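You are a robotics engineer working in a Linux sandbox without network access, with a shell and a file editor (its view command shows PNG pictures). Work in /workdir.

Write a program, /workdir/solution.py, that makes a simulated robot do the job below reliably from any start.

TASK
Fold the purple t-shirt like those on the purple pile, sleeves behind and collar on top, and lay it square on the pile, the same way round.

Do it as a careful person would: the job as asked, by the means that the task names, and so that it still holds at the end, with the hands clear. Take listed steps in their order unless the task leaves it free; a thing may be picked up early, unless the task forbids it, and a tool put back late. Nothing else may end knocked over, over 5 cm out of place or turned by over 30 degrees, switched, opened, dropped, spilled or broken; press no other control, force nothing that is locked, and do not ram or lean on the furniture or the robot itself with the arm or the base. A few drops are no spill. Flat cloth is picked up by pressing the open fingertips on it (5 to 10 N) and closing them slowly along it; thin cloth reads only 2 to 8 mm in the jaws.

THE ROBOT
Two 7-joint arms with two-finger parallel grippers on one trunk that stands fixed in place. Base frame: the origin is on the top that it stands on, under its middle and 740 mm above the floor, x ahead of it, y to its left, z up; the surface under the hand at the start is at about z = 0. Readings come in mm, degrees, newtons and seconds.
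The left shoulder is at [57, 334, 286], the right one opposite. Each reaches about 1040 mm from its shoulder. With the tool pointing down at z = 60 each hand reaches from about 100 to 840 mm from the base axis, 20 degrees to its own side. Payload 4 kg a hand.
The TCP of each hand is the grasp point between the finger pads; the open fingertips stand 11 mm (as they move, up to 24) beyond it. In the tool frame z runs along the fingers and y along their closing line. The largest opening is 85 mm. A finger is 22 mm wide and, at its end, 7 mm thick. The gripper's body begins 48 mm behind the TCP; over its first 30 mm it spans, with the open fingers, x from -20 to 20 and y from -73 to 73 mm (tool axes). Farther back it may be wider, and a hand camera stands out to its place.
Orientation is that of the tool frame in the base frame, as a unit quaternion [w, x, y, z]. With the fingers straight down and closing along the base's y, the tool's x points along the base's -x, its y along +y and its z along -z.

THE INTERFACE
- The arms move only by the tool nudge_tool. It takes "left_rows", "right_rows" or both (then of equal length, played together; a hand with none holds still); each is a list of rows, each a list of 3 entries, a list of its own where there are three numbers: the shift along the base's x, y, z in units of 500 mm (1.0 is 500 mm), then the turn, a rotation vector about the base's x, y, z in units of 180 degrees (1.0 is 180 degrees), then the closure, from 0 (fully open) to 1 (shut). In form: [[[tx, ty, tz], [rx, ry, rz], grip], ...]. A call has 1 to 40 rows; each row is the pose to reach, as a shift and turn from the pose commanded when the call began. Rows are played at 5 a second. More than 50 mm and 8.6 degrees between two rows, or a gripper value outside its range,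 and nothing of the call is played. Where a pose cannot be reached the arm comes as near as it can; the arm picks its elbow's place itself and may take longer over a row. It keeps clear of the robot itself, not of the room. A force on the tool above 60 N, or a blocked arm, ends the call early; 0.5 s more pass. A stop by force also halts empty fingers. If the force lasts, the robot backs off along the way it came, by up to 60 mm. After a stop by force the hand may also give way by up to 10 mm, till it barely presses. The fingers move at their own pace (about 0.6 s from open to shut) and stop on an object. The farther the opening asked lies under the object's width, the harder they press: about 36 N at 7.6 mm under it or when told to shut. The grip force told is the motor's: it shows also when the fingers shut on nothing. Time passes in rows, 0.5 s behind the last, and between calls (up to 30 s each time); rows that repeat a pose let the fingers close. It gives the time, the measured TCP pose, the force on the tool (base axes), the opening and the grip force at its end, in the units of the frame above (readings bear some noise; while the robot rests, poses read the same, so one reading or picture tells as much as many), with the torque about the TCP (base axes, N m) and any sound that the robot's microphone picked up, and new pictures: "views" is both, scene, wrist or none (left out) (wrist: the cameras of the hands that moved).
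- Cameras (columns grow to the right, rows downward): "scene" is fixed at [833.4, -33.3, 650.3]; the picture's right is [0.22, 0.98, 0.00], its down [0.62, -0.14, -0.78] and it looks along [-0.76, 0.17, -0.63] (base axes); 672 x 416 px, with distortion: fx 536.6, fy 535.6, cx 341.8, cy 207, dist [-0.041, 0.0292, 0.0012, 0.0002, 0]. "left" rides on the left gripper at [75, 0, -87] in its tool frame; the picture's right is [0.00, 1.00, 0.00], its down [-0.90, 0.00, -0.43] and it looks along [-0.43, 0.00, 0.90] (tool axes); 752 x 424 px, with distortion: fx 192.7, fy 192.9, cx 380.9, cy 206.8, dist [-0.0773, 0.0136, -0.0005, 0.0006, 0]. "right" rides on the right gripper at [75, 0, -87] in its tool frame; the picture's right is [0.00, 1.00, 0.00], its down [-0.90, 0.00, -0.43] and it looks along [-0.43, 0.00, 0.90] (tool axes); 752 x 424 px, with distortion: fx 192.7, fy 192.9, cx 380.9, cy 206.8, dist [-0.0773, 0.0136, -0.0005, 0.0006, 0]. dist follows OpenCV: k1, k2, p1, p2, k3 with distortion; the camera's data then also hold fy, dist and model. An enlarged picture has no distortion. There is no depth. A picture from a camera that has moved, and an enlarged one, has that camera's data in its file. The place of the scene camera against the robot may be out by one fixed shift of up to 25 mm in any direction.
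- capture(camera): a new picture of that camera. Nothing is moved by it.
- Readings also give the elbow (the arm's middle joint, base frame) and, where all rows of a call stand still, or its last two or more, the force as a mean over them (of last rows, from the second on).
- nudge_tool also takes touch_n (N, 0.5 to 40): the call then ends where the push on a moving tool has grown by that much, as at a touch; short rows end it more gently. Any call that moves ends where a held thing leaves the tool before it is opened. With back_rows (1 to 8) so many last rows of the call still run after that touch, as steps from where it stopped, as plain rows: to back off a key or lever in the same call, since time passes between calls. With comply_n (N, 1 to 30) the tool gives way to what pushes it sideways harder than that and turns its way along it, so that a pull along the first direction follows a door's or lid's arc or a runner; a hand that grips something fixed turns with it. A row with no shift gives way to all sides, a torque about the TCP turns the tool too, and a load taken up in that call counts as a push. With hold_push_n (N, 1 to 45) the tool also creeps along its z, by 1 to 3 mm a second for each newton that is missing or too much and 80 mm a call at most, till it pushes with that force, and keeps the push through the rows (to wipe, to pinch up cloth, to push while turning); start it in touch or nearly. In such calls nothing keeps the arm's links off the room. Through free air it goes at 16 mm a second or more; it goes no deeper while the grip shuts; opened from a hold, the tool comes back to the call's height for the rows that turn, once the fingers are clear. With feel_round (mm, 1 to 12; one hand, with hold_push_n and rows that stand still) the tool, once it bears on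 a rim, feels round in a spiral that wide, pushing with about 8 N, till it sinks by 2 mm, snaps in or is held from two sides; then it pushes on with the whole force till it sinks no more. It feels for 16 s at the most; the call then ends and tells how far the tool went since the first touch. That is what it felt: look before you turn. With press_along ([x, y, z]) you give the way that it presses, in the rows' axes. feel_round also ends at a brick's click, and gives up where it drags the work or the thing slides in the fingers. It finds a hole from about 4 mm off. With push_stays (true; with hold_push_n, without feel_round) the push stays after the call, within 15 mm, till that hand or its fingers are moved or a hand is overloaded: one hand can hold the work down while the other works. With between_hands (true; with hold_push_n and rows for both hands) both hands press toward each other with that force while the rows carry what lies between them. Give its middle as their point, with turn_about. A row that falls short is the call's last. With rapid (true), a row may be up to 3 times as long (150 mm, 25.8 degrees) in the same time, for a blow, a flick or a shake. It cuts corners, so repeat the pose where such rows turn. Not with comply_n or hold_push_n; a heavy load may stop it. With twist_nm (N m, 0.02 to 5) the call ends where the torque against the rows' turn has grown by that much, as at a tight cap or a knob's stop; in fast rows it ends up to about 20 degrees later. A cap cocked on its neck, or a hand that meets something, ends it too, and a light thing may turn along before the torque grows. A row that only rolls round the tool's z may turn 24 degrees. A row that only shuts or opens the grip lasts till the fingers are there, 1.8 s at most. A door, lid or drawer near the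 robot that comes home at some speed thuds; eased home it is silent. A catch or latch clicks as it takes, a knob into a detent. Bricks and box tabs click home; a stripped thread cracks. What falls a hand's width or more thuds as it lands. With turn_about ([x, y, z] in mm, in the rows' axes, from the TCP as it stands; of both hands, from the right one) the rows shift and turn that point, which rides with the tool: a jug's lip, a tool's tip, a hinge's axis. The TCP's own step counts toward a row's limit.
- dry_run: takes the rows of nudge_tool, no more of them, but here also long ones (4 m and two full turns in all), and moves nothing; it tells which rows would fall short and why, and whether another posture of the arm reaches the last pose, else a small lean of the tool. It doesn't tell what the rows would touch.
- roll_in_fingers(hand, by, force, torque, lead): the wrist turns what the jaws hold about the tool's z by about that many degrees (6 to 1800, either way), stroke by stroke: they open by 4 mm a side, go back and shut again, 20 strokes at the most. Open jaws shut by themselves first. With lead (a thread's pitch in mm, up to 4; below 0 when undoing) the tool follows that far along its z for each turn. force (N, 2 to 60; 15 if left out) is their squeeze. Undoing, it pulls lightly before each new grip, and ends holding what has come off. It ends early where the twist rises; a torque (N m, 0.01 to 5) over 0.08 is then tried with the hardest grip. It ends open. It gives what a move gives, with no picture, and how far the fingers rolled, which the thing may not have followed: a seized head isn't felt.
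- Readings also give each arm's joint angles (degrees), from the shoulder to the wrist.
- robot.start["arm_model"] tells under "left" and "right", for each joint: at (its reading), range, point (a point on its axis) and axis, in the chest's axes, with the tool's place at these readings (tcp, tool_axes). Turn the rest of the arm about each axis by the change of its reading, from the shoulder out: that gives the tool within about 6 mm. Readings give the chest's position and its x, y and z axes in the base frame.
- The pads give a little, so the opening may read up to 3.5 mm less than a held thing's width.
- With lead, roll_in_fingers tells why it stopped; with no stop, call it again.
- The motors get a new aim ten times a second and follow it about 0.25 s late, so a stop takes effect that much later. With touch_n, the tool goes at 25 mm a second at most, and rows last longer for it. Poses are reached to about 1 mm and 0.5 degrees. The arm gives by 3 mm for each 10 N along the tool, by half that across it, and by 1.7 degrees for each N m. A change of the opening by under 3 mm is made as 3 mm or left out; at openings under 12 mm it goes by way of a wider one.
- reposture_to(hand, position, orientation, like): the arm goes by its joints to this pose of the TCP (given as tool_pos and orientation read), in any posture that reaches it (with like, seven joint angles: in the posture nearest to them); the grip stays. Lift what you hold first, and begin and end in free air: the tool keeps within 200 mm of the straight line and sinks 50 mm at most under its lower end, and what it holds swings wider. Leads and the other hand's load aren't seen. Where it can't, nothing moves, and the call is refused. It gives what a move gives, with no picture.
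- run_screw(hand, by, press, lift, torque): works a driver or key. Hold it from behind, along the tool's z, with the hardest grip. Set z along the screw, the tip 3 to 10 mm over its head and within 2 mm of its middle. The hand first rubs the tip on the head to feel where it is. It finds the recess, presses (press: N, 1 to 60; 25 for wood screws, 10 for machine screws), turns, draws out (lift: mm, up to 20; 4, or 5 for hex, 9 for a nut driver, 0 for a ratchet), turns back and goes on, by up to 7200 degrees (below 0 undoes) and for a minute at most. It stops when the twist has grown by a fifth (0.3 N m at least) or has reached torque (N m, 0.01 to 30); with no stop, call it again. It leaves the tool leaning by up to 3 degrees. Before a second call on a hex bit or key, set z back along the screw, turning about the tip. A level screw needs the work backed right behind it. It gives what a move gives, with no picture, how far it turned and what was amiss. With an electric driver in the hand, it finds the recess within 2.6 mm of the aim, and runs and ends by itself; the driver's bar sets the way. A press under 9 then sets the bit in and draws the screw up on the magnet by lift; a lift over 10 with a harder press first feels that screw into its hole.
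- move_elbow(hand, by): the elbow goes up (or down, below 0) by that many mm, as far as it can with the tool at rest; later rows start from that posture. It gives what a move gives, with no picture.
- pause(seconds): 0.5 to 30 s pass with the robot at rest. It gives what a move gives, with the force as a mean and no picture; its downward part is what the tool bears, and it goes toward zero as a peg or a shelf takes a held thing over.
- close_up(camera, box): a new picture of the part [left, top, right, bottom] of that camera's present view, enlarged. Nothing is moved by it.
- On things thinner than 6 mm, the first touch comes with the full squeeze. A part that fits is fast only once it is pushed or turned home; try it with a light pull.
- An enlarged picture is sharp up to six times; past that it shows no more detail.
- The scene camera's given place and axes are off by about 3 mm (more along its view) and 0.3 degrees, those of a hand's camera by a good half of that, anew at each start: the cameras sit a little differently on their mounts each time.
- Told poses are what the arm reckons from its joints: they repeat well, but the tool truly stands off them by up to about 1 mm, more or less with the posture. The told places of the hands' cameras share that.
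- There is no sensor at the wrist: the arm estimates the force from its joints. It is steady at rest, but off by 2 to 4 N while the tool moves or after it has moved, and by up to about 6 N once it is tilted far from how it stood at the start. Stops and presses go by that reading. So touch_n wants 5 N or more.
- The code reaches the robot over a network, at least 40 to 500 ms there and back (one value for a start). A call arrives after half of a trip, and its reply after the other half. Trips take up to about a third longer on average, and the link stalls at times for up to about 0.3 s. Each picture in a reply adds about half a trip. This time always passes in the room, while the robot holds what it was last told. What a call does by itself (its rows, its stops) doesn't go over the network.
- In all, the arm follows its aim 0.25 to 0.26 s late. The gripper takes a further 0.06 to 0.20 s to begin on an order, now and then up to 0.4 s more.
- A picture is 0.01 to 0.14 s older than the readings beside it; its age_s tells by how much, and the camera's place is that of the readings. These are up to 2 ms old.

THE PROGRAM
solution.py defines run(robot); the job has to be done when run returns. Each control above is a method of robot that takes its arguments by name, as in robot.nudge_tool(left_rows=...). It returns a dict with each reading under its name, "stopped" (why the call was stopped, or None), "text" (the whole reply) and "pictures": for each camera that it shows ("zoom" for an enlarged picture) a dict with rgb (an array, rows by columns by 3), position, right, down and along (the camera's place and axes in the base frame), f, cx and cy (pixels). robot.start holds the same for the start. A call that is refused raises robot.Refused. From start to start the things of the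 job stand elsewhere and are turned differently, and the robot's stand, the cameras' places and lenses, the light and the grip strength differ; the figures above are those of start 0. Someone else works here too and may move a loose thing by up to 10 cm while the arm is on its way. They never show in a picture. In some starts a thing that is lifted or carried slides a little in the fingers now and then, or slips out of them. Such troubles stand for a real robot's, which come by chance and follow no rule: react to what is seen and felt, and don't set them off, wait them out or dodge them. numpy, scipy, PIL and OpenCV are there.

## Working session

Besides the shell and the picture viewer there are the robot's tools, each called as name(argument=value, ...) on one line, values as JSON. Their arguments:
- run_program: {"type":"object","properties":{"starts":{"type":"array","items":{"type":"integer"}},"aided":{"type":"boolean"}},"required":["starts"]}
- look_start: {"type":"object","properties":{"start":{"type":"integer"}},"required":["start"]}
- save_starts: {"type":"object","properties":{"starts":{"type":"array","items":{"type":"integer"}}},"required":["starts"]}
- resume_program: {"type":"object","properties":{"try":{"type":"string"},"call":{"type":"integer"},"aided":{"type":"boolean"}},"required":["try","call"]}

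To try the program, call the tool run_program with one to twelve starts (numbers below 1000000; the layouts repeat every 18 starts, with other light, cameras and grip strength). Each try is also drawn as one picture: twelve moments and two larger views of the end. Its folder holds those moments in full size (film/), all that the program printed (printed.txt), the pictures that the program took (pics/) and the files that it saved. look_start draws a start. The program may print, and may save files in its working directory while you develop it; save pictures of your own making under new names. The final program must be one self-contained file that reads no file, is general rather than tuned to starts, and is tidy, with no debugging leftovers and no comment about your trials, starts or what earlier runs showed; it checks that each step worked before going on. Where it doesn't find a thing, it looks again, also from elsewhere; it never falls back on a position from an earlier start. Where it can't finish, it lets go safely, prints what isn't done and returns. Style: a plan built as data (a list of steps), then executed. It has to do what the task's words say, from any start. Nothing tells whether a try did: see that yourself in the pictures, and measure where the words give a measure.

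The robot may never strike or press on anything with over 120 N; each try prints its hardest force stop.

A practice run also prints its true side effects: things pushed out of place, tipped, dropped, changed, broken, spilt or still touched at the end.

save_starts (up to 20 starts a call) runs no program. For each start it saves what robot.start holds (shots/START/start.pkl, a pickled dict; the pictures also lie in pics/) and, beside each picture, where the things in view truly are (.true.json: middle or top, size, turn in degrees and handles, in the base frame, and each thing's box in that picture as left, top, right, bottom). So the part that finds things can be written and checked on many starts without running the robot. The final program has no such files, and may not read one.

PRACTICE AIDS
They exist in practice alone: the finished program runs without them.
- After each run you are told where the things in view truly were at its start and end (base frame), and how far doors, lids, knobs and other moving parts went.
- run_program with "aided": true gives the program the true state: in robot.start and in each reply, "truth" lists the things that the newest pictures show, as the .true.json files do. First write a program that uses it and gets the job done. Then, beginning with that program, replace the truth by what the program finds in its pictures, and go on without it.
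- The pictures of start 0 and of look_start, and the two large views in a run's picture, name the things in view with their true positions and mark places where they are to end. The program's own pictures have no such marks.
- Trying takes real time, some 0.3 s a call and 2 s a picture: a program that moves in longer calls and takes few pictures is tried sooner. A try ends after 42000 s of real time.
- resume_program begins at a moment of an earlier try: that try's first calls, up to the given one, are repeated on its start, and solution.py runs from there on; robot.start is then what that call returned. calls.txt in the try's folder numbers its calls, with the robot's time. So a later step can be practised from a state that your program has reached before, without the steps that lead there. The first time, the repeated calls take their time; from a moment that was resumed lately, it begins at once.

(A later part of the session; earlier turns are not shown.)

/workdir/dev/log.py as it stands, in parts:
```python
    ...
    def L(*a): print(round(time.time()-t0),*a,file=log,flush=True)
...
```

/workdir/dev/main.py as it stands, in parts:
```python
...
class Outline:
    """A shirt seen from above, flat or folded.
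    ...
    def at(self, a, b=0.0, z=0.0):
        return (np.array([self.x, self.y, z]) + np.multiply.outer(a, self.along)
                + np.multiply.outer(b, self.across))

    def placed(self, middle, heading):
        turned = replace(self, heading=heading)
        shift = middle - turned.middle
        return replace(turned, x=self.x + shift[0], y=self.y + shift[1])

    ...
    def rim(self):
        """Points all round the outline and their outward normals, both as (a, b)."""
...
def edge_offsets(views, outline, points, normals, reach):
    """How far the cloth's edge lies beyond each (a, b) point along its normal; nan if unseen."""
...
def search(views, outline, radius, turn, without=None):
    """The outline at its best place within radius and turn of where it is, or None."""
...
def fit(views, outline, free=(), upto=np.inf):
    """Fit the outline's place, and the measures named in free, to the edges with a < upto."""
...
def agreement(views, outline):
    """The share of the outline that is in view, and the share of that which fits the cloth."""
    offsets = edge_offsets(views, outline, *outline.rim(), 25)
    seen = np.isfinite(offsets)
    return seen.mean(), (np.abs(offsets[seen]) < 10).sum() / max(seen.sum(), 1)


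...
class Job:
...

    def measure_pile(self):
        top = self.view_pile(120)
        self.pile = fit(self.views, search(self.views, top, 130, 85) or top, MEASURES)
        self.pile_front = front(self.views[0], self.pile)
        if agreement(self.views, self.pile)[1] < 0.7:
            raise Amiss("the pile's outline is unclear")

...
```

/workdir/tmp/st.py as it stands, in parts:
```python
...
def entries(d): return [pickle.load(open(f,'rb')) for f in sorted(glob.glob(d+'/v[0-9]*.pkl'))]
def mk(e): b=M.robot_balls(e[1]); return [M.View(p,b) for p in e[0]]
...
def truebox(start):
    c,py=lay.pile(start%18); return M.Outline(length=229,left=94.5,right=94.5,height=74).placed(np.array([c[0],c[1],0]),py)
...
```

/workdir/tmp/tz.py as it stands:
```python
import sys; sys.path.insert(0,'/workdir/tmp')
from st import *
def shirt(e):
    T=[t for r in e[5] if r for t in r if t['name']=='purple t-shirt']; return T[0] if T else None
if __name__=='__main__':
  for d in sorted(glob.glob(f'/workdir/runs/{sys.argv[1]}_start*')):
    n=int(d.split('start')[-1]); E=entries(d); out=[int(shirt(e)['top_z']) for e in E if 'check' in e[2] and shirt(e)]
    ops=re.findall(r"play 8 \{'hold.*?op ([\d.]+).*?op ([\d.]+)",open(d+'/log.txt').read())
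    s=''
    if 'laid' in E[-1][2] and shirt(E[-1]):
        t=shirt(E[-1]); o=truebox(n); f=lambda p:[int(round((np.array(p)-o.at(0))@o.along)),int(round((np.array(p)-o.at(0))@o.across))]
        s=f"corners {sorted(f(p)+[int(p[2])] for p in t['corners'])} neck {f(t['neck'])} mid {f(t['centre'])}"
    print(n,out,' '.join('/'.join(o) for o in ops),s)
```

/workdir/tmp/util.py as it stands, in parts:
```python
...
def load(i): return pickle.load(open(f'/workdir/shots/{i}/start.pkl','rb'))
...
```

View /workdir/tmp/m.png

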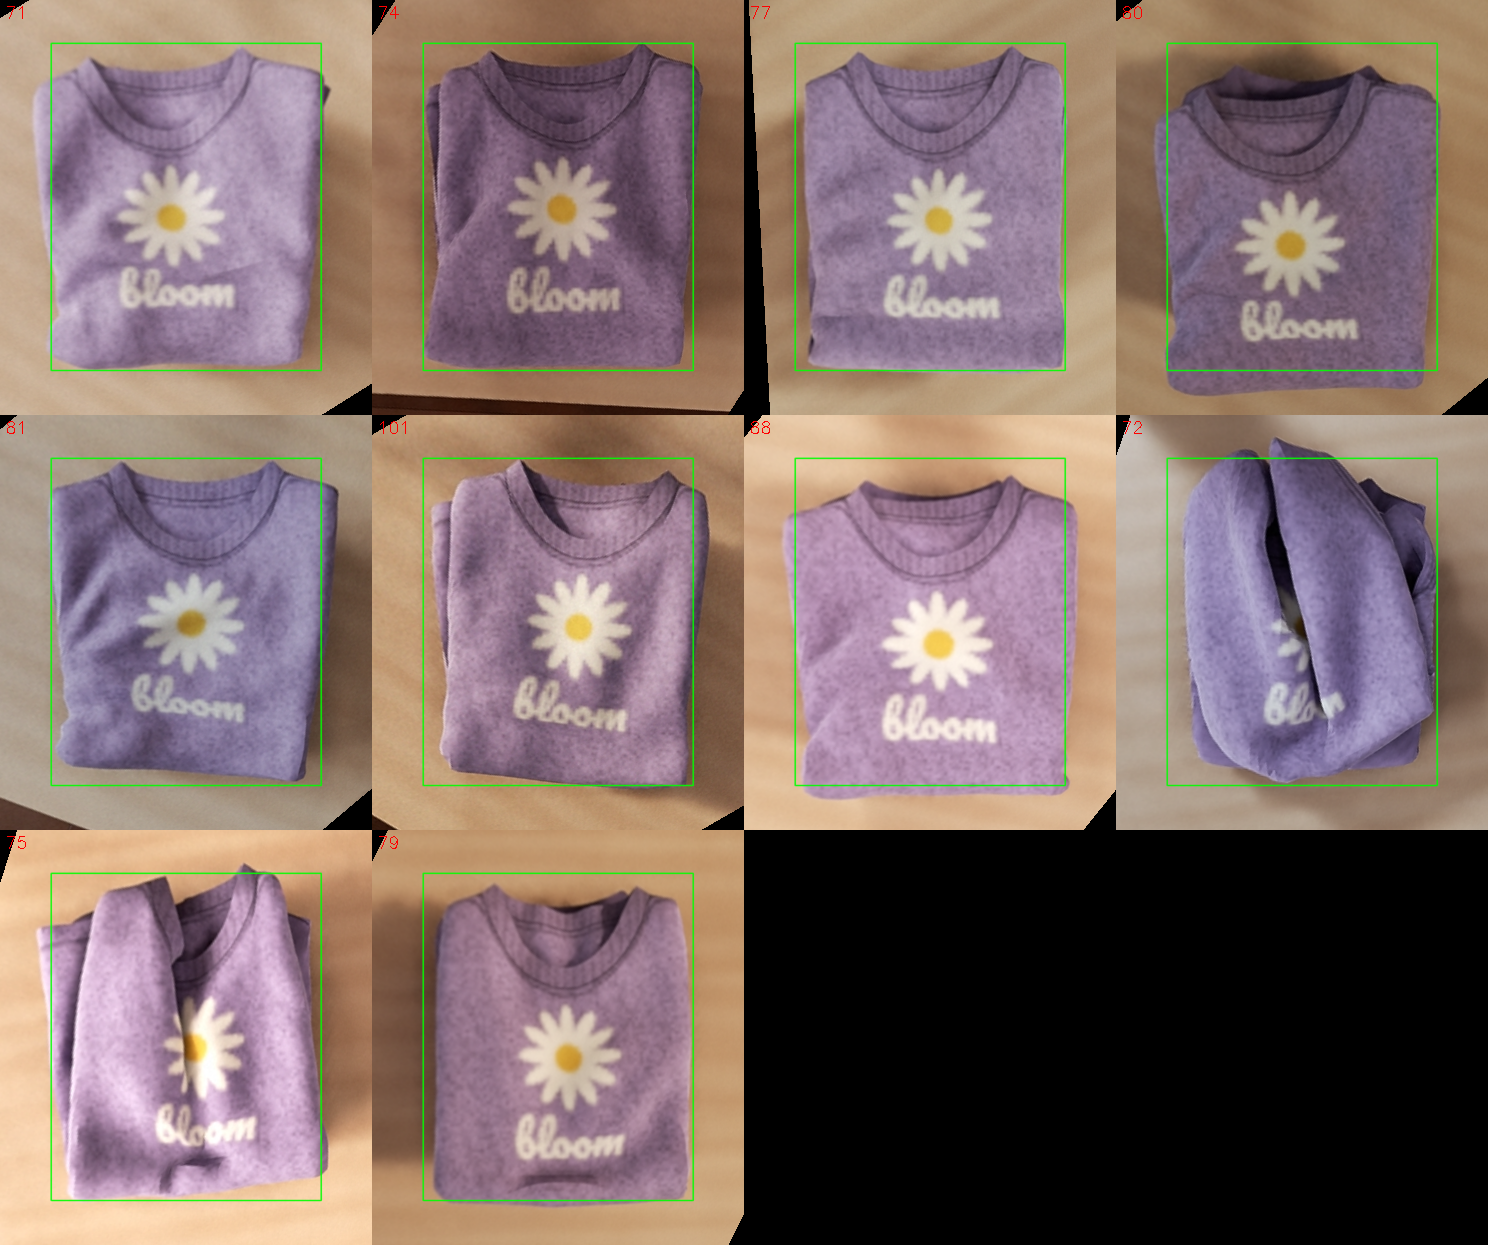

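```bash
cd /workdir; cat > tmp/marks.py <<'E'
import sys,os; sys.path.insert(0,'/workdir/tmp')
from tz import *
for n in sys.argv[2:]:
    d=f'/workdir/runs/{sys.argv[1]}_start{n}'; o=truebox(int(n)); ff=lambda p:[int(round(v)) for v in ((p-o.at(0))@o.along,(p-o.at(0))@o.across)]
    for k,pl,ps,T in pickle.load(open(d+'/marks.pkl','rb')):
        t=[t for t in T if t['name']=='purple t-shirt']
        if t: t=t[0]; print(n,k,'corners',sorted([ff(p)+[int(p[2])] for p in t['corners']],key=lambda c:(c[0]>115,c[1])),'neck',ff(t['neck']),'mid',ff(t['centre']),'hem',[ff(p) for p in t['own_corners'][:2]],'top',t['top_z'])
E
python tmp/marks.py 013 71 74 77 80 81 101 88; python tmp/hang.py 013; python tmp/pin.py 013 | head -0; for n in 80 101; do grep -A14 lay_on_pile runs/013_start$n/log.txt | cut -c1-230 | tail -13; done
cat > tmp/flip.py <<'E'
import sys,os; sys.path.insert(0,'/workdir/tmp')
from tz import *
for d in sorted(glob.glob('/workdir/runs/01[123]_start*')):
    n=int(d.split('start')[-1]); e=[e for e in entries(d) if 'measure_pile' in e[2]][1]; V=mk(e); G=replace(M.Outline(**e[4]),height=55); out=[]
    for h in (0,180):
        p=M.fit(V,M.search(V,G.placed(G.middle,h),130,85),M.MEASURES); off=M.edge_offsets(V,p,*p.rim(),25)
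        out.append('h %4.0f L %.0f W %.0f agr %.2f mean %.1f'%(p.heading,p.length,p.width,M.agreement(V,p)[1],np.nanmean(np.abs(off))))
    print(n,'true %.0f'%truebox(n).heading,*out,sep=' | ')
E
python tmp/flip.py
```

```text
71 3 corners [[30, -103, 77], [27, 102, 71], [194, -95, 86], [207, 93, 92]] neck [14, -12] mid [123, 0] hem [[25, -56], [15, 58]] top 109.0
71 4 corners [[30, -104, 76], [29, 102, 71], [198, -91, 94], [213, 75, 93]] neck [15, -15] mid [123, -3] hem [[24, -59], [16, 60]] top 111.0
71 5 corners [[30, -104, 76], [30, 103, 71], [210, -93, 92], [218, 79, 78]] neck [15, -15] mid [125, -3] hem [[24, -58], [16, 60]] top 100.0
74 3 corners [[33, -92, 66], [22, 98, 86], [194, -90, 76], [206, 91, 100]] neck [14, 9] mid [126, 5] hem [[26, -38], [17, 62]] top 109.0
74 4 corners [[32, -92, 66], [21, 98, 85], [199, -87, 93], [209, 85, 97]] neck [14, 9] mid [125, 6] hem [[25, -38], [16, 62]] top 107.0
74 5 corners [[32, -92, 66], [21, 98, 85], [216, -85, 82], [223, 86, 88]] neck [14, 9] mid [128, 5] hem [[25, -38], [16, 62]] top 98.0
77 3 corners [[32, -86, 85], [18, 85, 84], [212, -87, 90], [214, 95, 90]] neck [18, 4] mid [131, 5] hem [[25, -42], [22, 47]] top 98.0
77 4 corners [[31, -85, 85], [16, 85, 83], [216, -82, 92], [216, 91, 96]] neck [17, 5] mid [130, 4] hem [[24, -42], [22, 47]] top 100.0
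77 5 corners [[31, -85, 85], [16, 85, 83], [223, -83, 80], [223, 91, 89]] neck [17, 5] mid [131, 5] hem [[24, -42], [22, 47]] top 93.0
80 3 corners [[55, -105, 74], [34, 92, 65], [192, -97, 93], [221, 85, 98]] neck [37, -15] mid [139, -4] hem [[43, -52], [23, 51]] top 112.0
80 4 corners [[54, -104, 73], [34, 92, 64], [202, -87, 83], [221, 78, 92]] neck [37, -15] mid [138, -5] hem [[43, -52], [23, 51]] top 118.0
80 5 corners [[54, -104, 73], [34, 92, 64], [232, -88, 96], [236, 79, 81]] neck [37, -15] mid [141, -5] hem [[43, -52], [23, 51]] top 103.0
81 3 corners [[29, -99, 70], [25, 108, 80], [183, -91, 84], [208, 97, 91]] neck [13, 8] mid [120, 4] hem [[18, -53], [16, 55]] top 107.0
81 4 corners [[29, -99, 68], [24, 106, 81], [186, -85, 84], [213, 82, 94]] neck [13, 7] mid [120, 2] hem [[19, -55], [15, 55]] top 111.0
81 5 corners [[29, -99, 68], [24, 106, 82], [211, -80, 93], [221, 83, 81]] neck [13, 7] mid [122, 3] hem [[19, -55], [15, 55]] top 101.0
101 3 corners [[32, -95, 63], [22, 101, 77], [195, -85, 68], [212, 89, 94]] neck [11, 21] mid [122, 4] hem [[20, -46], [20, 53]] top 102.0
101 4 corners [[10, -70, 73], [22, 101, 75], [195, -83, 78], [216, 86, 97]] neck [11, 21] mid [123, 4] hem [[20, -46], [20, 53]] top 102.0
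101 5 corners [[10, -70, 72], [22, 101, 75], [203, -82, 80], [225, 85, 88]] neck [11, 21] mid [124, 4] hem [[20, -46], [20, 53]] top 97.0
88 3 corners [[40, -100, 73], [34, 100, 74], [202, -92, 90], [212, 94, 94]] neck [25, 0] mid [132, -1] hem [[31, -63], [22, 41]] top 108.0
88 4 corners [[39, -98, 71], [34, 100, 72], [207, -87, 100], [214, 92, 96]] neck [26, 1] mid [132, -1] hem [[31, -62], [22, 42]] top 108.0
88 5 corners [[39, -98, 71], [34, 100, 72], [227, -86, 85], [229, 86, 87]] neck [26, 1] mid [134, -1] hem [[31, -62], [22, 42]] top 98.0
101 11 hangR [ -9. -36.] endR [ 25. -38.] ['7.3', '6.3'] | neck [-17, 5, -192] hem [[11, -50, -188], [6, 35, -190]] mid [1, -3, -76] | final neck [11, 21] dcol -12 dfold -22
71 17 hangR [-15. -14.] endR [ -7. -40.] ['6.5', '7.6'] | neck [-9, -15, -188] hem [[7, -55, -187], [5, 48, -190]] mid [0, -3, -77] | final neck [15, -15] dcol 0 dfold -8
3993   play 2  t 241.4 late 1.7  l [377, 90, 50, 269, 10, 0, 42] err [0.4, 0.6, 0.1] op 41.5 F [-1, 0, 1] r [376, -63, 53, -91, 10, -14, 42] err [-0.6, -0.5, -0.3] op 41.5 F [0, -1, 0]
3999   views 14 ['left', 'right']
4020   play 2  t 243.9 late 2.1  l [377, 90, 8, 269, 10, 0, 42] err [0.1, 0.7, 0.5] op 42.0 F [1, -2, 1] r [373, -63, 11, -91, 10, -14, 42] err [-0.2, 0.2, 0.4] op 42.0 F [-1, 0, 0]
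4158   play 8 {'hold_push_n': 9} t 246.3 late 0.8  l [396, 90, 8, 269, 10, 0, 0] err [1.1, -0.9, -1.5] op 6.7 F [-4, -1, 7] r [392, -63, 11, -91, 10, -14, 0] err [1.3, 3.0, -4.1] op 9.3 F [-2, 0, 6]
4335   play 11  t 249.5 late 1.0  l [495, 89, 265, 269, -15, 0, 0] err [-0.0, 1.3, -2.8] op 6.4 F [-3, -2, -2] r [493, -64, 267, -91, -15, -14, 0] err [-0.0, -1.5, -3.7] op 8.4 F [0, 1, -1]
4591   play 18  t 254.9 late 1.8  l [201, 542, 286, 292, -15, 0, 0] err [0.2, 0.3, -0.8] op 6.4 F [0, -2, -1] r [258, 400, 287, -68, -13, -34, 0] err [-1.6, 0.1, 0.0] op 8.1 F [-1, 2, -1]
4630   views 15 ['left', 'right']
4943   play 13  t 259.9 late 2.4  l [417, 628, 82, 292, -35, 0, 0] err [1.1, -1.4, -1.3] op 6.4 F [-3, -3, 1] r [461, 481, 82, -68, 15, -43, 0] err [-1.0, 1.1, 1.3] op 7.5 F [0, 2, 0]
5070   play 1  t 262.7 late 2.6  l [417, 628, 84, 292, -35, 0, 20] err [0.3, 0.3, -0.4] op 20.3 F [-3, 0, -2] r [461, 481, 93, -68, 15, -44, 20] err [-0.1, -0.1, 0.8] op 20.0 F [0, -1, -1]
5140   play 4  t 265.6 late 2.1  l [458, 645, 139, 292, -31, -4, 36] err [-0.6, 0.3, -0.9] op 36.5 F [-4, 2, -2] r [499, 496, 158, -68, 27, -43, 36] err [-0.4, -0.3, 0.1] op 35.7 F [0, -1, -1]
5140   => shirt x=259.3 y=484.6 heading=21.8 length=219.8 left=82.4 right=94.1 height=78.0 | pile x=259.3 y=484.6 heading=21.8 length=219.8 left=82.4 right=94.1 height=58.0
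5140 is_on_pile
5161   play 2  t 271.9 late 5.9  r [499, -190, 190, -68, 0, 0, 85] err [-0.4, 1.0, 0.4] op 85.3 F [0, 0, 0]
4069   play 2  t 229.3 late 1.6  l [375, 92, 50, 270, 10, 0, 42] err [-0.3, -0.3, 0.0] op 41.9 F [0, -1, 2] r [375, -55, 53, -90, 10, -14, 42] err [-0.5, -0.5, -0.2] op 41.9 F [1, -1, 0]
4074   views 14 ['left', 'right']
4101   play 2  t 231.5 late 1.8  l [371, 92, 8, 270, 10, 0, 42] err [-1.0, -0.1, 0.2] op 41.9 F [-1, 0, 1] r [371, -55, 11, -90, 10, -14, 42] err [-0.1, 0.2, -0.0] op 41.9 F [1, 0, -1]
4255   play 8 {'hold_push_n': 9} t 233.9 late 0.8  l [390, 92, 8, 270, 10, 0, 0] err [0.6, -1.2, -1.2] op 7.9 F [0, 0, 8] r [390, -55, 11, -90, 10, -14, 0] err [0.4, 2.1, -2.7] op 7.3 F [-2, 1, 9]
4438   play 11  t 236.9 late 0.8  l [488, 92, 261, 270, -15, 0, 0] err [0.2, 1.4, -3.5] op 7.3 F [1, 1, 0] r [488, -55, 262, -90, -15, -14, 0] err [0.3, -0.6, -3.3] op 6.9 F [2, -1, 0]
4682   play 18  t 242.4 late 1.9  l [230, 492, 276, 301, -15, 0, 0] err [-0.6, -0.3, 0.3] op 7.3 F [2, -1, 1] r [306, 366, 275, -59, -9, -36, 0] err [-0.1, -0.8, -0.7] op 6.3 F [-1, -1, 0]
4712   views 15 ['left', 'right']
5034   play 13  t 246.9 late 1.9  l [426, 609, 76, 301, -35, 0, 0] err [-0.6, -0.6, 0.8] op 7.3 F [0, -2, -2] r [485, 473, 76, -59, 25, -38, 0] err [0.1, -0.5, 3.0] op 6.3 F [-1, -2, 0]
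5141   play 1  t 249.2 late 2.1  l [426, 609, 78, 301, -35, 0, 20] err [-0.2, 0.2, 0.1] op 20.5 F [0, 1, -2] r [485, 473, 89, -59, 25, -39, 20] err [0.9, -0.5, -2.9] op 19.5 F [1, -2, -2]
5225   play 4  t 252.9 late 2.9  l [463, 632, 134, 301, -30, -2, 36] err [-0.3, -0.3, -0.3] op 36.3 F [-2, 2, -2] r [521, 495, 154, -59, 37, -34, 36] err [-1.2, -0.6, -3.3] op 36.3 F [2, -1, -1]
5225   => shirt x=292.8 y=444.5 heading=30.9 length=218.9 left=83.2 right=92.6 height=72.0 | pile x=292.8 y=444.5 heading=30.9 length=218.9 left=83.2 right=92.6 height=52.0
5225 is_on_pile
5244   play 2  t 258.8 late 5.5  r [500, -190, 190, -59, 0, 0, 85] err [1.1, 1.6, 3.5] op 84.8 F [1, 0, 0]
37 | true 16 | h   17 L 219 W 178 agr 0.95 mean 2.9 | h  197 L 217 W 177 agr 0.94 mean 3.7
39 | true -12 | h  -11 L 218 W 176 agr 0.95 mean 2.9 | h  169 L 216 W 176 agr 0.96 mean 3.6
40 | true -11 | h  -10 L 217 W 175 agr 0.95 mean 3.0 | h  170 L 214 W 175 agr 0.96 mean 3.6
41 | true -33 | h  -32 L 218 W 176 agr 0.96 mean 2.9 | h  148 L 218 W 177 agr 0.94 mean 3.6
42 | true 0 | h    1 L 220 W 177 agr 0.96 mean 2.9 | h  181 L 217 W 178 agr 0.95 mean 3.6
43 | true -3 | h   -2 L 219 W 176 agr 0.96 mean 2.7 | h  178 L 218 W 176 agr 0.92 mean 3.6
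44 | true 21 | h   22 L 219 W 175 agr 0.94 mean 3.0 | h  202 L 216 W 175 agr 0.95 mean 3.6
46 | true -22 | h  -21 L 217 W 175 agr 0.95 mean 2.9 | h  159 L 216 W 175 agr 0.93 mean 3.6
47 | true 30 | h   31 L 218 W 174 agr 0.96 mean 2.9 | h  211 L 216 W 174 agr 0.95 mean 3.6
48 | true 15 | h   16 L 219 W 175 agr 0.94 mean 3.1 | h  196 L 218 W 176 agr 0.92 mean 3.7
50 | true 20 | h   21 L 219 W 176 agr 0.95 mean 3.0 | h  200 L 219 W 176 agr 0.88 mean 3.7
53 | true 28 | h   29 L 219 W 176 agr 0.96 mean 2.9 | h  209 L 217 W 176 agr 0.95 mean 3.6
54 | true -11 | h  -10 L 217 W 175 agr 0.93 mean 3.1 | h  170 L 215 W 175 agr 0.94 mean 3.7
55 | true 16 | h   17 L 219 W 176 agr 0.95 mean 3.0 | h  197 L 217 W 177 agr 0.94 mean 3.7
56 | true 3 | h    3 L 219 W 176 agr 0.96 mean 2.8 | h  183 L 217 W 177 agr 0.94 mean 3.5
59 | true -33 | h  -33 L 216 W 174 agr 0.96 mean 2.9 | h  148 L 215 W 174 agr 0.93 mean 3.8
61 | true -3 | h   -2 L 218 W 176 agr 0.96 mean 2.8 | h  178 L 216 W 176 agr 0.97 mean 3.5
62 | true 21 | h   22 L 221 W 177 agr 0.95 mean 3.1 | h  202 L 219 W 177 agr 0.95 mean 3.8
63 | true 20 | h   21 L 219 W 177 agr 0.96 mean 3.0 | h  201 L 217 W 177 agr 0.96 mean 3.8
64 | true -22 | h  -21 L 220 W 176 agr 0.94 mean 3.1 | h  159 L 218 W 176 agr 0.94 mean 3.7
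65 | true 30 | h   31 L 219 W 176 agr 0.95 mean 3.1 | h  211 L 217 W 175 agr 0.92 mean 3.8
67 | true 27 | h   28 L 221 W 177 agr 0.95 mean 2.9 | h  208 L 218 W 177 agr 0.96 mean 3.5
69 | true -7 | h   -6 L 216 W 173 agr 0.95 mean 2.8 | h  174 L 214 W 173 agr 0.93 mean 3.5
70 | true 9 | h   10 L 217 W 175 agr 0.92 mean 3.0 | h  190 L 214 W 175 agr 0.95 mean 3.5
101 | true 30 | h   31 L 217 W 175 agr 0.95 mean 2.9 | h  211 L 215 W 175 agr 0.93 mean 3.6
71 | true 28 | h   29 L 220 W 177 agr 0.96 mean 2.7 | h  209 L 218 W 177 agr 0.94 mean 3.5
72 | true -11 | h  -10 L 222 W 179 agr 0.95 mean 2.9 | h  170 L 220 W 179 agr 0.95 mean 3.6
74 | true 3 | h    3 L 219 W 177 agr 0.96 mean 2.9 | h  183 L 218 W 177 agr 0.92 mean 3.7
75 | true -12 | h  -11 L 219 W 176 agr 0.96 mean 2.7 | h  169 L 217 W 177 agr 0.96 mean 3.6
77 | true -33 | h  -32 L 218 W 176 agr 0.96 mean 2.8 | h  148 L 216 W 176 agr 0.95 mean 3.5
79 | true -3 | h   -2 L 218 W 176 agr 0.96 mean 2.9 | h  178 L 216 W 176 agr 0.96 mean 3.5
80 | true 21 | h   22 L 221 W 177 agr 0.95 mean 2.9 | h  202 L 219 W 177 agr 0.95 mean 3.6
81 | true 20 | h   21 L 221 W 178 agr 0.95 mean 2.9 | h  201 L 218 W 178 agr 0.96 mean 3.7
82 | true -22 | h  -21 L 221 W 178 agr 0.96 mean 2.7 | h  159 L 219 W 178 agr 0.94 mean 3.5
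83 | true 30 | h   31 L 220 W 177 agr 0.92 mean 3.2 | h  211 L 217 W 177 agr 0.94 mean 3.8
88 | true 9 | h   10 L 221 W 177 agr 0.96 mean 2.8 | h  190 L 219 W 177 agr 0.95 mean 3.5Traceback (most recent call last):
  File "/workdir/tmp/hang.py", line 11, in <module>
    e=[e for e in E if 'lay_on_pile' in e[2]][-1]; t=shirt(e); l,r=g(hang,'l'),g(hang,'r'); mid=(l+r)[:3]/2; ac=(l-r)[:3]/np.linalg.norm((l-r)[:3]); al=np.array([ac[1],-ac[0],0])
                                                                               ~^^^^^^^^^^
  File "/workdir/tmp/hang.py", line 10, in <lambda>
    g=lambda l,h:np.array(ast.literal_eval(re.search(' '+h+r' (\[.*?\])',l).group(1)),float)
                                           ^^^^^^^^^^^^^^^^^^^^^^^^^^^^^^^^^^^^^^
AttributeError: 'NoneType' object has no attribute 'group'
Traceback (most recent call last):
  File "/workdir/tmp/pin.py", line 21, in <module>
    grid(ims,2)
    ~~~~^^^^^^^
  File "/workdir/tmp/ov.py", line 17, in grid
    H=max(i.shape[0] for i in ims); W=max(i.shape[1] for i in ims)
ValueError: max() iterable argument is empty
```

```bash
cd /workdir; cat > tmp/reg.py <<'E'
import sys,os; sys.path.insert(0,'/workdir/tmp')
from tz import *
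import ast
R=[]
for run in sys.argv[1:]:
  for d in sorted(glob.glob(f'/workdir/runs/{run}_start*')):
    n=int(d.split('start')[-1])
    if n in (55,61,64,70,72,75,79,82,83): continue
    E=entries(d); L=open(d+'/log.txt').read().split('lay_on_pile')[-1].split('is_on_pile')[0].split('\n')
    g=lambda l,h:np.array(ast.literal_eval(re.search(' '+h+r' (\[.*?\])',l).group(1)),float); op=lambda l:[float(x) for x in re.findall(r'op ([\d.]+)',l)]
    k=[i for i,l in enumerate(L) if 'hold_push' in l][0]; hang=[l for l in L if 'play 18' in l][0]; end=[l for l in L if 'play 13' in l][0]; lift=L[k+1]
    e=[e for e in E if 'lay_on_pile' in e[2]][-2]; P=M.Outline(**e[3]); o=truebox(n)
    held=[(g(L[k-1],h)[:3]-P.at(0))@P.along-21 for h in 'lr']
    ff=lambda p:np.array([(p-o.at(0))@o.along,(p-o.at(0))@o.across])
    en=[ff(g(end,h)[:3]) for h in 'lr']; t=shirt([e for e in E if 'is_on_pile' in e[2]][-1])
    C=sorted([ff(np.array(p)) for p in t['corners']],key=lambda c:(c[0]>115,c[1])); nk=ff(np.array(t['neck'])); mid=ff(np.array(t['centre']))
    ops=op(lift); oph=op(hang); opp=op(L[k])
    R.append(dict(n=n,neck=nk[0]-(en[0][0]+en[1][0]-held[0]-held[1])/2,mid=mid[0]-(en[0][0]+en[1][0]-held[0]-held[1])/2-(P.length-220)/2,neckb=nk[1]-(en[0][1]+en[1][1])/2,midb=mid[1]-(en[0][1]+en[1][1])/2,
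      dcol=C[0][0]-C[1][0],dfold=C[2][0]-C[3][0],dend=en[1][0]-en[0][0],dheld=held[1]-held[0],op=np.mean(ops),dop=ops[1]-ops[0],doph=oph[1]-oph[0],dopp=opp[1]-opp[0],oph=np.mean(oph),opp=np.mean(opp),dtilt=g(end,'r')[4]+35,dlean=-g(hang,'r')[5]-14,leanend=-g(end,'r')[5]-14,L=P.length,fneck=nk[0],fmid=mid[0],fmidb=mid[1],fneckb=nk[1],ffold=(C[2][0]+C[3][0])/2))
D={k:np.array([r[k] for r in R]) for k in R[0]}
D['rcol']=D['dcol']-D['dend']+D['dheld']; D['rfold']=D['dfold']-D['dend']; D['skew']=(D['dcol']+D['dfold'])/2; D['cmd']=D['dend']-D['dheld']
for r in R: print(*['%s %.1f'%(k,r[k]) for k in 'n fneck ffold fmid fneckb fmidb dcol dfold dend dheld op dop dtilt dlean L'.split()])
def fit(y,xs):
    X=np.column_stack([np.ones(len(R))]+[D[x] for x in xs]); Y=D[y]
    c=np.linalg.lstsq(X,Y,rcond=None)[0]; r=Y-X@c; s=r.std()*np.sqrt(len(R)/(len(R)-len(c))); se=s*np.sqrt(np.diag(np.linalg.inv(X.T@X)))
    print(y,'=',*['%+.2f(%.2f)%s'%(a,e,x) for a,e,x in zip(c,se,['']+xs)],' sd %.1f'%s)
for y in ('neck','mid'):
    fit(y,[]); fit(y,['dtilt']); fit(y,['dtilt','op']); fit(y,['dtilt','oph']); fit(y,['dtilt','opp']); fit(y,['dtilt','op','L']); print()
for y in ('skew','dcol','dfold','neckb','midb'):
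    fit(y,['dend','dheld','dtilt']); fit(y,['dend','dheld','dtilt','dop']); fit(y,['dend','dheld','dtilt','doph']); fit(y,['dend','dheld','dtilt','dopp']);fit(y,['dend','dheld','dtilt','dop','dlean']); print()
E
python tmp/reg.py 011 012 013
```

```text
n 37.0 fneck 19.0 ffold 221.9 fmid 126.6 fneckb -2.8 fmidb -1.4 dcol 6.0 dfold 4.8 dend 1.8 dheld 0.2 op 6.8 dop 0.0 dtilt 16.0 dlean 0.0 L 221.7
n 39.0 fneck 12.8 ffold 214.5 fmid 125.7 fneckb -7.3 fmidb 0.3 dcol 17.9 dfold 3.3 dend 3.2 dheld -4.8 op 7.6 dop 0.7 dtilt 1.0 dlean 11.0 L 222.3
n 40.0 fneck 8.8 ffold 214.1 fmid 118.5 fneckb 3.9 fmidb 5.9 dcol 9.3 dfold -3.7 dend 3.9 dheld -3.2 op 7.0 dop 0.5 dtilt 0.0 dlean 11.0 L 221.5
n 41.0 fneck 19.5 ffold 223.4 fmid 130.3 fneckb -15.2 fmidb -4.1 dcol 16.6 dfold 12.7 dend 0.7 dheld -1.1 op 7.2 dop 0.8 dtilt 0.0 dlean 8.0 L 224.0
n 42.0 fneck 18.5 ffold 221.5 fmid 127.5 fneckb -5.0 fmidb 2.0 dcol 2.0 dfold -2.0 dend 3.0 dheld -3.6 op 7.4 dop 0.8 dtilt 2.0 dlean 0.0 L 225.8
n 43.0 fneck 10.5 ffold 215.4 fmid 124.2 fneckb 15.6 fmidb 5.5 dcol -0.4 dfold -2.6 dend 3.4 dheld 4.2 op 7.2 dop 0.0 dtilt 9.0 dlean 8.0 L 221.5
n 44.0 fneck 17.2 ffold 221.8 fmid 134.2 fneckb -2.3 fmidb 1.0 dcol 22.4 dfold 7.9 dend 1.8 dheld 2.8 op 7.0 dop 0.2 dtilt 50.0 dlean 18.0 L 221.8
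n 46.0 fneck 20.4 ffold 220.6 fmid 130.9 fneckb -10.0 fmidb -3.1 dcol 22.9 dfold 6.8 dend 2.2 dheld -3.1 op 7.3 dop 0.3 dtilt 1.0 dlean 9.0 L 219.3
n 47.0 fneck 25.1 ffold 227.8 fmid 131.9 fneckb -18.8 fmidb -1.9 dcol 30.8 dfold 18.7 dend 3.0 dheld -3.2 op 7.4 dop 0.4 dtilt 63.0 dlean 22.0 L 224.1
n 48.0 fneck 12.9 ffold 217.1 fmid 125.1 fneckb -12.1 fmidb -2.8 dcol 14.1 dfold 13.0 dend 3.9 dheld -1.7 op 7.0 dop -0.2 dtilt 19.0 dlean 4.0 L 218.8
n 50.0 fneck 17.7 ffold 223.8 fmid 126.9 fneckb 0.1 fmidb 1.9 dcol 11.5 dfold 0.0 dend 1.2 dheld -2.8 op 7.2 dop 1.6 dtilt 23.0 dlean 4.0 L 223.4
n 53.0 fneck 22.2 ffold 222.4 fmid 131.0 fneckb -7.5 fmidb -0.9 dcol 8.1 dfold 3.7 dend 3.8 dheld 7.5 op 7.4 dop 0.4 dtilt 29.0 dlean 0.0 L 223.1
n 54.0 fneck 13.1 ffold 221.8 fmid 125.1 fneckb 7.8 fmidb 3.1 dcol -10.6 dfold -13.0 dend -3.1 dheld 6.5 op 7.4 dop -0.7 dtilt 1.0 dlean 3.0 L 217.7
n 56.0 fneck 20.3 ffold 226.3 fmid 129.7 fneckb 18.0 fmidb 3.2 dcol 0.4 dfold -14.9 dend -5.0 dheld 5.0 op 6.2 dop -0.2 dtilt 19.0 dlean 10.0 L 226.3
n 59.0 fneck 6.0 ffold 211.8 fmid 117.3 fneckb 20.2 fmidb 3.0 dcol -8.3 dfold -11.5 dend -5.0 dheld -3.9 op 7.4 dop 0.3 dtilt 0.0 dlean 10.0 L 220.2
n 62.0 fneck 9.0 ffold 217.4 fmid 121.4 fneckb -15.2 fmidb -1.6 dcol 0.4 dfold 5.1 dend -5.1 dheld -3.4 op 6.8 dop 0.7 dtilt 46.0 dlean 17.0 L 222.2
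n 63.0 fneck 19.0 ffold 225.5 fmid 130.6 fneckb 0.7 fmidb 0.5 dcol 13.5 dfold -4.1 dend -2.5 dheld 1.6 op 7.2 dop 0.0 dtilt 41.0 dlean 9.0 L 220.4
n 65.0 fneck 33.7 ffold 233.3 fmid 141.7 fneckb -31.9 fmidb -8.8 dcol 34.3 dfold 20.4 dend -3.9 dheld -13.1 op 7.6 dop 1.6 dtilt 61.0 dlean 20.0 L 223.6
n 67.0 fneck 19.7 ffold 228.7 fmid 132.4 fneckb -1.1 fmidb -2.4 dcol 4.4 dfold -12.5 dend -3.4 dheld 3.1 op 7.1 dop -0.8 dtilt 25.0 dlean 0.0 L 222.5
n 69.0 fneck 16.9 ffold 218.1 fmid 124.3 fneckb 7.2 fmidb 2.2 dcol -12.8 dfold -17.2 dend -10.0 dheld -1.7 op 7.6 dop 0.0 dtilt 3.0 dlean 6.0 L 219.5
n 101.0 fneck 11.4 ffold 214.0 fmid 123.7 fneckb 21.4 fmidb 3.9 dcol -12.0 dfold -21.7 dend -16.9 dheld 0.1 op 7.1 dop -0.4 dtilt 60.0 dlean 22.0 L 217.9
n 71.0 fneck 14.8 ffold 213.9 fmid 125.2 fneckb -14.9 fmidb -3.4 dcol -0.3 dfold -7.4 dend -8.7 dheld -4.2 op 7.0 dop 1.1 dtilt 28.0 dlean 0.0 L 222.8
n 74.0 fneck 13.8 ffold 219.7 fmid 127.8 fneckb 9.3 fmidb 5.3 dcol 11.1 dfold -7.0 dend -2.8 dheld 3.8 op 7.2 dop 0.8 dtilt 23.0 dlean 10.0 L 223.8
n 77.0 fneck 17.2 ffold 223.4 fmid 130.6 fneckb 4.8 fmidb 4.5 dcol 15.1 dfold -0.2 dend -4.6 dheld -7.4 op 7.2 dop 0.8 dtilt 0.0 dlean 8.0 L 222.3
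n 80.0 fneck 36.9 ffold 233.8 fmid 141.5 fneckb -15.2 fmidb -5.0 dcol 20.0 dfold -4.0 dend -11.6 dheld 2.2 op 7.4 dop 2.0 dtilt 50.0 dlean 20.0 L 224.6
n 81.0 fneck 12.8 ffold 216.3 fmid 121.8 fneckb 7.2 fmidb 2.6 dcol 4.2 dfold -10.5 dend -17.2 dheld -6.6 op 6.9 dop -0.3 dtilt 39.0 dlean 10.0 L 225.3
n 88.0 fneck 25.5 ffold 228.4 fmid 133.6 fneckb 0.9 fmidb -1.0 dcol 5.1 dfold -1.9 dend -5.3 dheld -0.7 op 7.4 dop -0.7 dtilt 24.0 dlean 8.0 L 224.4
neck = +4.79(1.31)  sd 6.8
neck = +1.11(1.76) +0.16(0.06)dtilt  sd 6.1
neck = -21.35(29.05) +0.16(0.06)dtilt +3.11(4.02)op  sd 6.1
neck = -10.44(27.93) +0.16(0.06)dtilt +1.62(3.90)oph  sd 6.2
neck = -18.43(23.20) +0.17(0.06)dtilt +2.52(2.98)opp  sd 6.1
neck = -345.27(111.48) +0.14(0.05)dtilt +5.17(3.55)op +1.39(0.47)L  sd 5.3

mid = +114.19(0.96)  sd 5.0
mid = +111.18(1.22) +0.13(0.04)dtilt  sd 4.2
mid = +95.90(20.22) +0.13(0.04)dtilt +2.12(2.79)op  sd 4.3
mid = +98.27(19.31) +0.13(0.04)dtilt +1.81(2.70)oph  sd 4.3
mid = +101.05(16.24) +0.13(0.04)dtilt +1.30(2.09)opp  sd 4.3
mid = -3.77(88.83) +0.12(0.04)dtilt +2.75(2.83)op +0.43(0.37)L  sd 4.2

skew = -0.22(1.75) +1.40(0.21)dend -1.05(0.26)dheld +0.27(0.06)dtilt  sd 6.0
skew = -0.81(1.75) +1.33(0.21)dend -0.87(0.28)dheld +0.26(0.06)dtilt +2.82(1.83)dop  sd 5.9
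skew = -1.08(1.60) +1.30(0.19)dend -0.76(0.26)dheld +0.27(0.05)dtilt +4.41(1.68)doph  sd 5.4
skew = -0.97(1.75) +1.32(0.21)dend -0.95(0.26)dheld +0.26(0.06)dtilt +2.48(1.47)dopp  sd 5.8
skew = -1.60(1.97) +1.35(0.21)dend -0.82(0.29)dheld +0.22(0.07)dtilt +2.63(1.85)dop +0.20(0.23)dlean  sd 5.9

dcol = +3.61(2.41) +1.33(0.29)dend -1.06(0.36)dheld +0.31(0.08)dtilt  sd 8.3
dcol = +2.73(2.38) +1.23(0.28)dend -0.78(0.38)dheld +0.28(0.08)dtilt +4.21(2.49)dop  sd 8.0
dcol = +2.48(2.22) +1.20(0.27)dend -0.68(0.36)dheld +0.30(0.07)dtilt +5.81(2.33)doph  sd 7.5
dcol = +2.70(2.43) +1.24(0.29)dend -0.93(0.36)dheld +0.29(0.08)dtilt +3.02(2.05)dopp  sd 8.1
dcol = +1.43(2.65) +1.25(0.28)dend -0.70(0.39)dheld +0.22(0.10)dtilt +3.90(2.50)dop +0.34(0.31)dlean  sd 7.9

dfold = -4.05(1.57) +1.47(0.19)dend -1.04(0.23)dheld +0.24(0.05)dtilt  sd 5.4
dfold = -4.35(1.62) +1.43(0.19)dend -0.95(0.26)dheld +0.23(0.05)dtilt +1.43(1.70)dop  sd 5.4
dfold = -4.64(1.52) +1.40(0.18)dend -0.85(0.24)dheld +0.23(0.05)dtilt +3.02(1.59)doph  sd 5.1
dfold = -4.64(1.58) +1.41(0.19)dend -0.96(0.23)dheld +0.23(0.05)dtilt +1.95(1.33)dopp  sd 5.3
dfold = -4.62(1.85) +1.44(0.20)dend -0.93(0.27)dheld +0.22(0.07)dtilt +1.36(1.74)dop +0.07(0.21)dlean  sd 5.5

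neckb = -0.11(2.62) -1.29(0.31)dend +1.49(0.39)dheld -0.30(0.09)dtilt  sd 9.0
neckb = +0.97(2.54) -1.16(0.30)dend +1.15(0.41)dheld -0.27(0.09)dtilt -5.17(2.66)dop  sd 8.5
neckb = +1.29(2.32) -1.12(0.28)dend +1.02(0.37)dheld -0.29(0.08)dtilt -7.16(2.44)doph  sd 7.8
neckb = +1.62(2.37) -1.11(0.28)dend +1.25(0.35)dheld -0.27(0.08)dtilt -5.69(2.00)dopp  sd 7.9
neckb = -0.99(2.75) -1.13(0.29)dend +1.27(0.40)dheld -0.36(0.10)dtilt -5.64(2.59)dop +0.50(0.32)dlean  sd 8.2

midb = -1.74(0.75) -0.34(0.09)dend +0.47(0.11)dheld -0.08(0.03)dtilt  sd 2.6
midb = -1.62(0.78) -0.33(0.09)dend +0.43(0.13)dheld -0.08(0.03)dtilt -0.60(0.82)dop  sd 2.6
midb = -1.50(0.74) -0.31(0.09)dend +0.39(0.12)dheld -0.08(0.02)dtilt -1.27(0.78)doph  sd 2.5
midb = -1.43(0.75) -0.31(0.09)dend +0.43(0.11)dheld -0.08(0.03)dtilt -1.02(0.64)dopp  sd 2.5
midb = -2.09(0.87) -0.32(0.09)dend +0.46(0.13)dheld -0.10(0.03)dtilt -0.71(0.82)dop +0.12(0.10)dlean  sd 2.6
```

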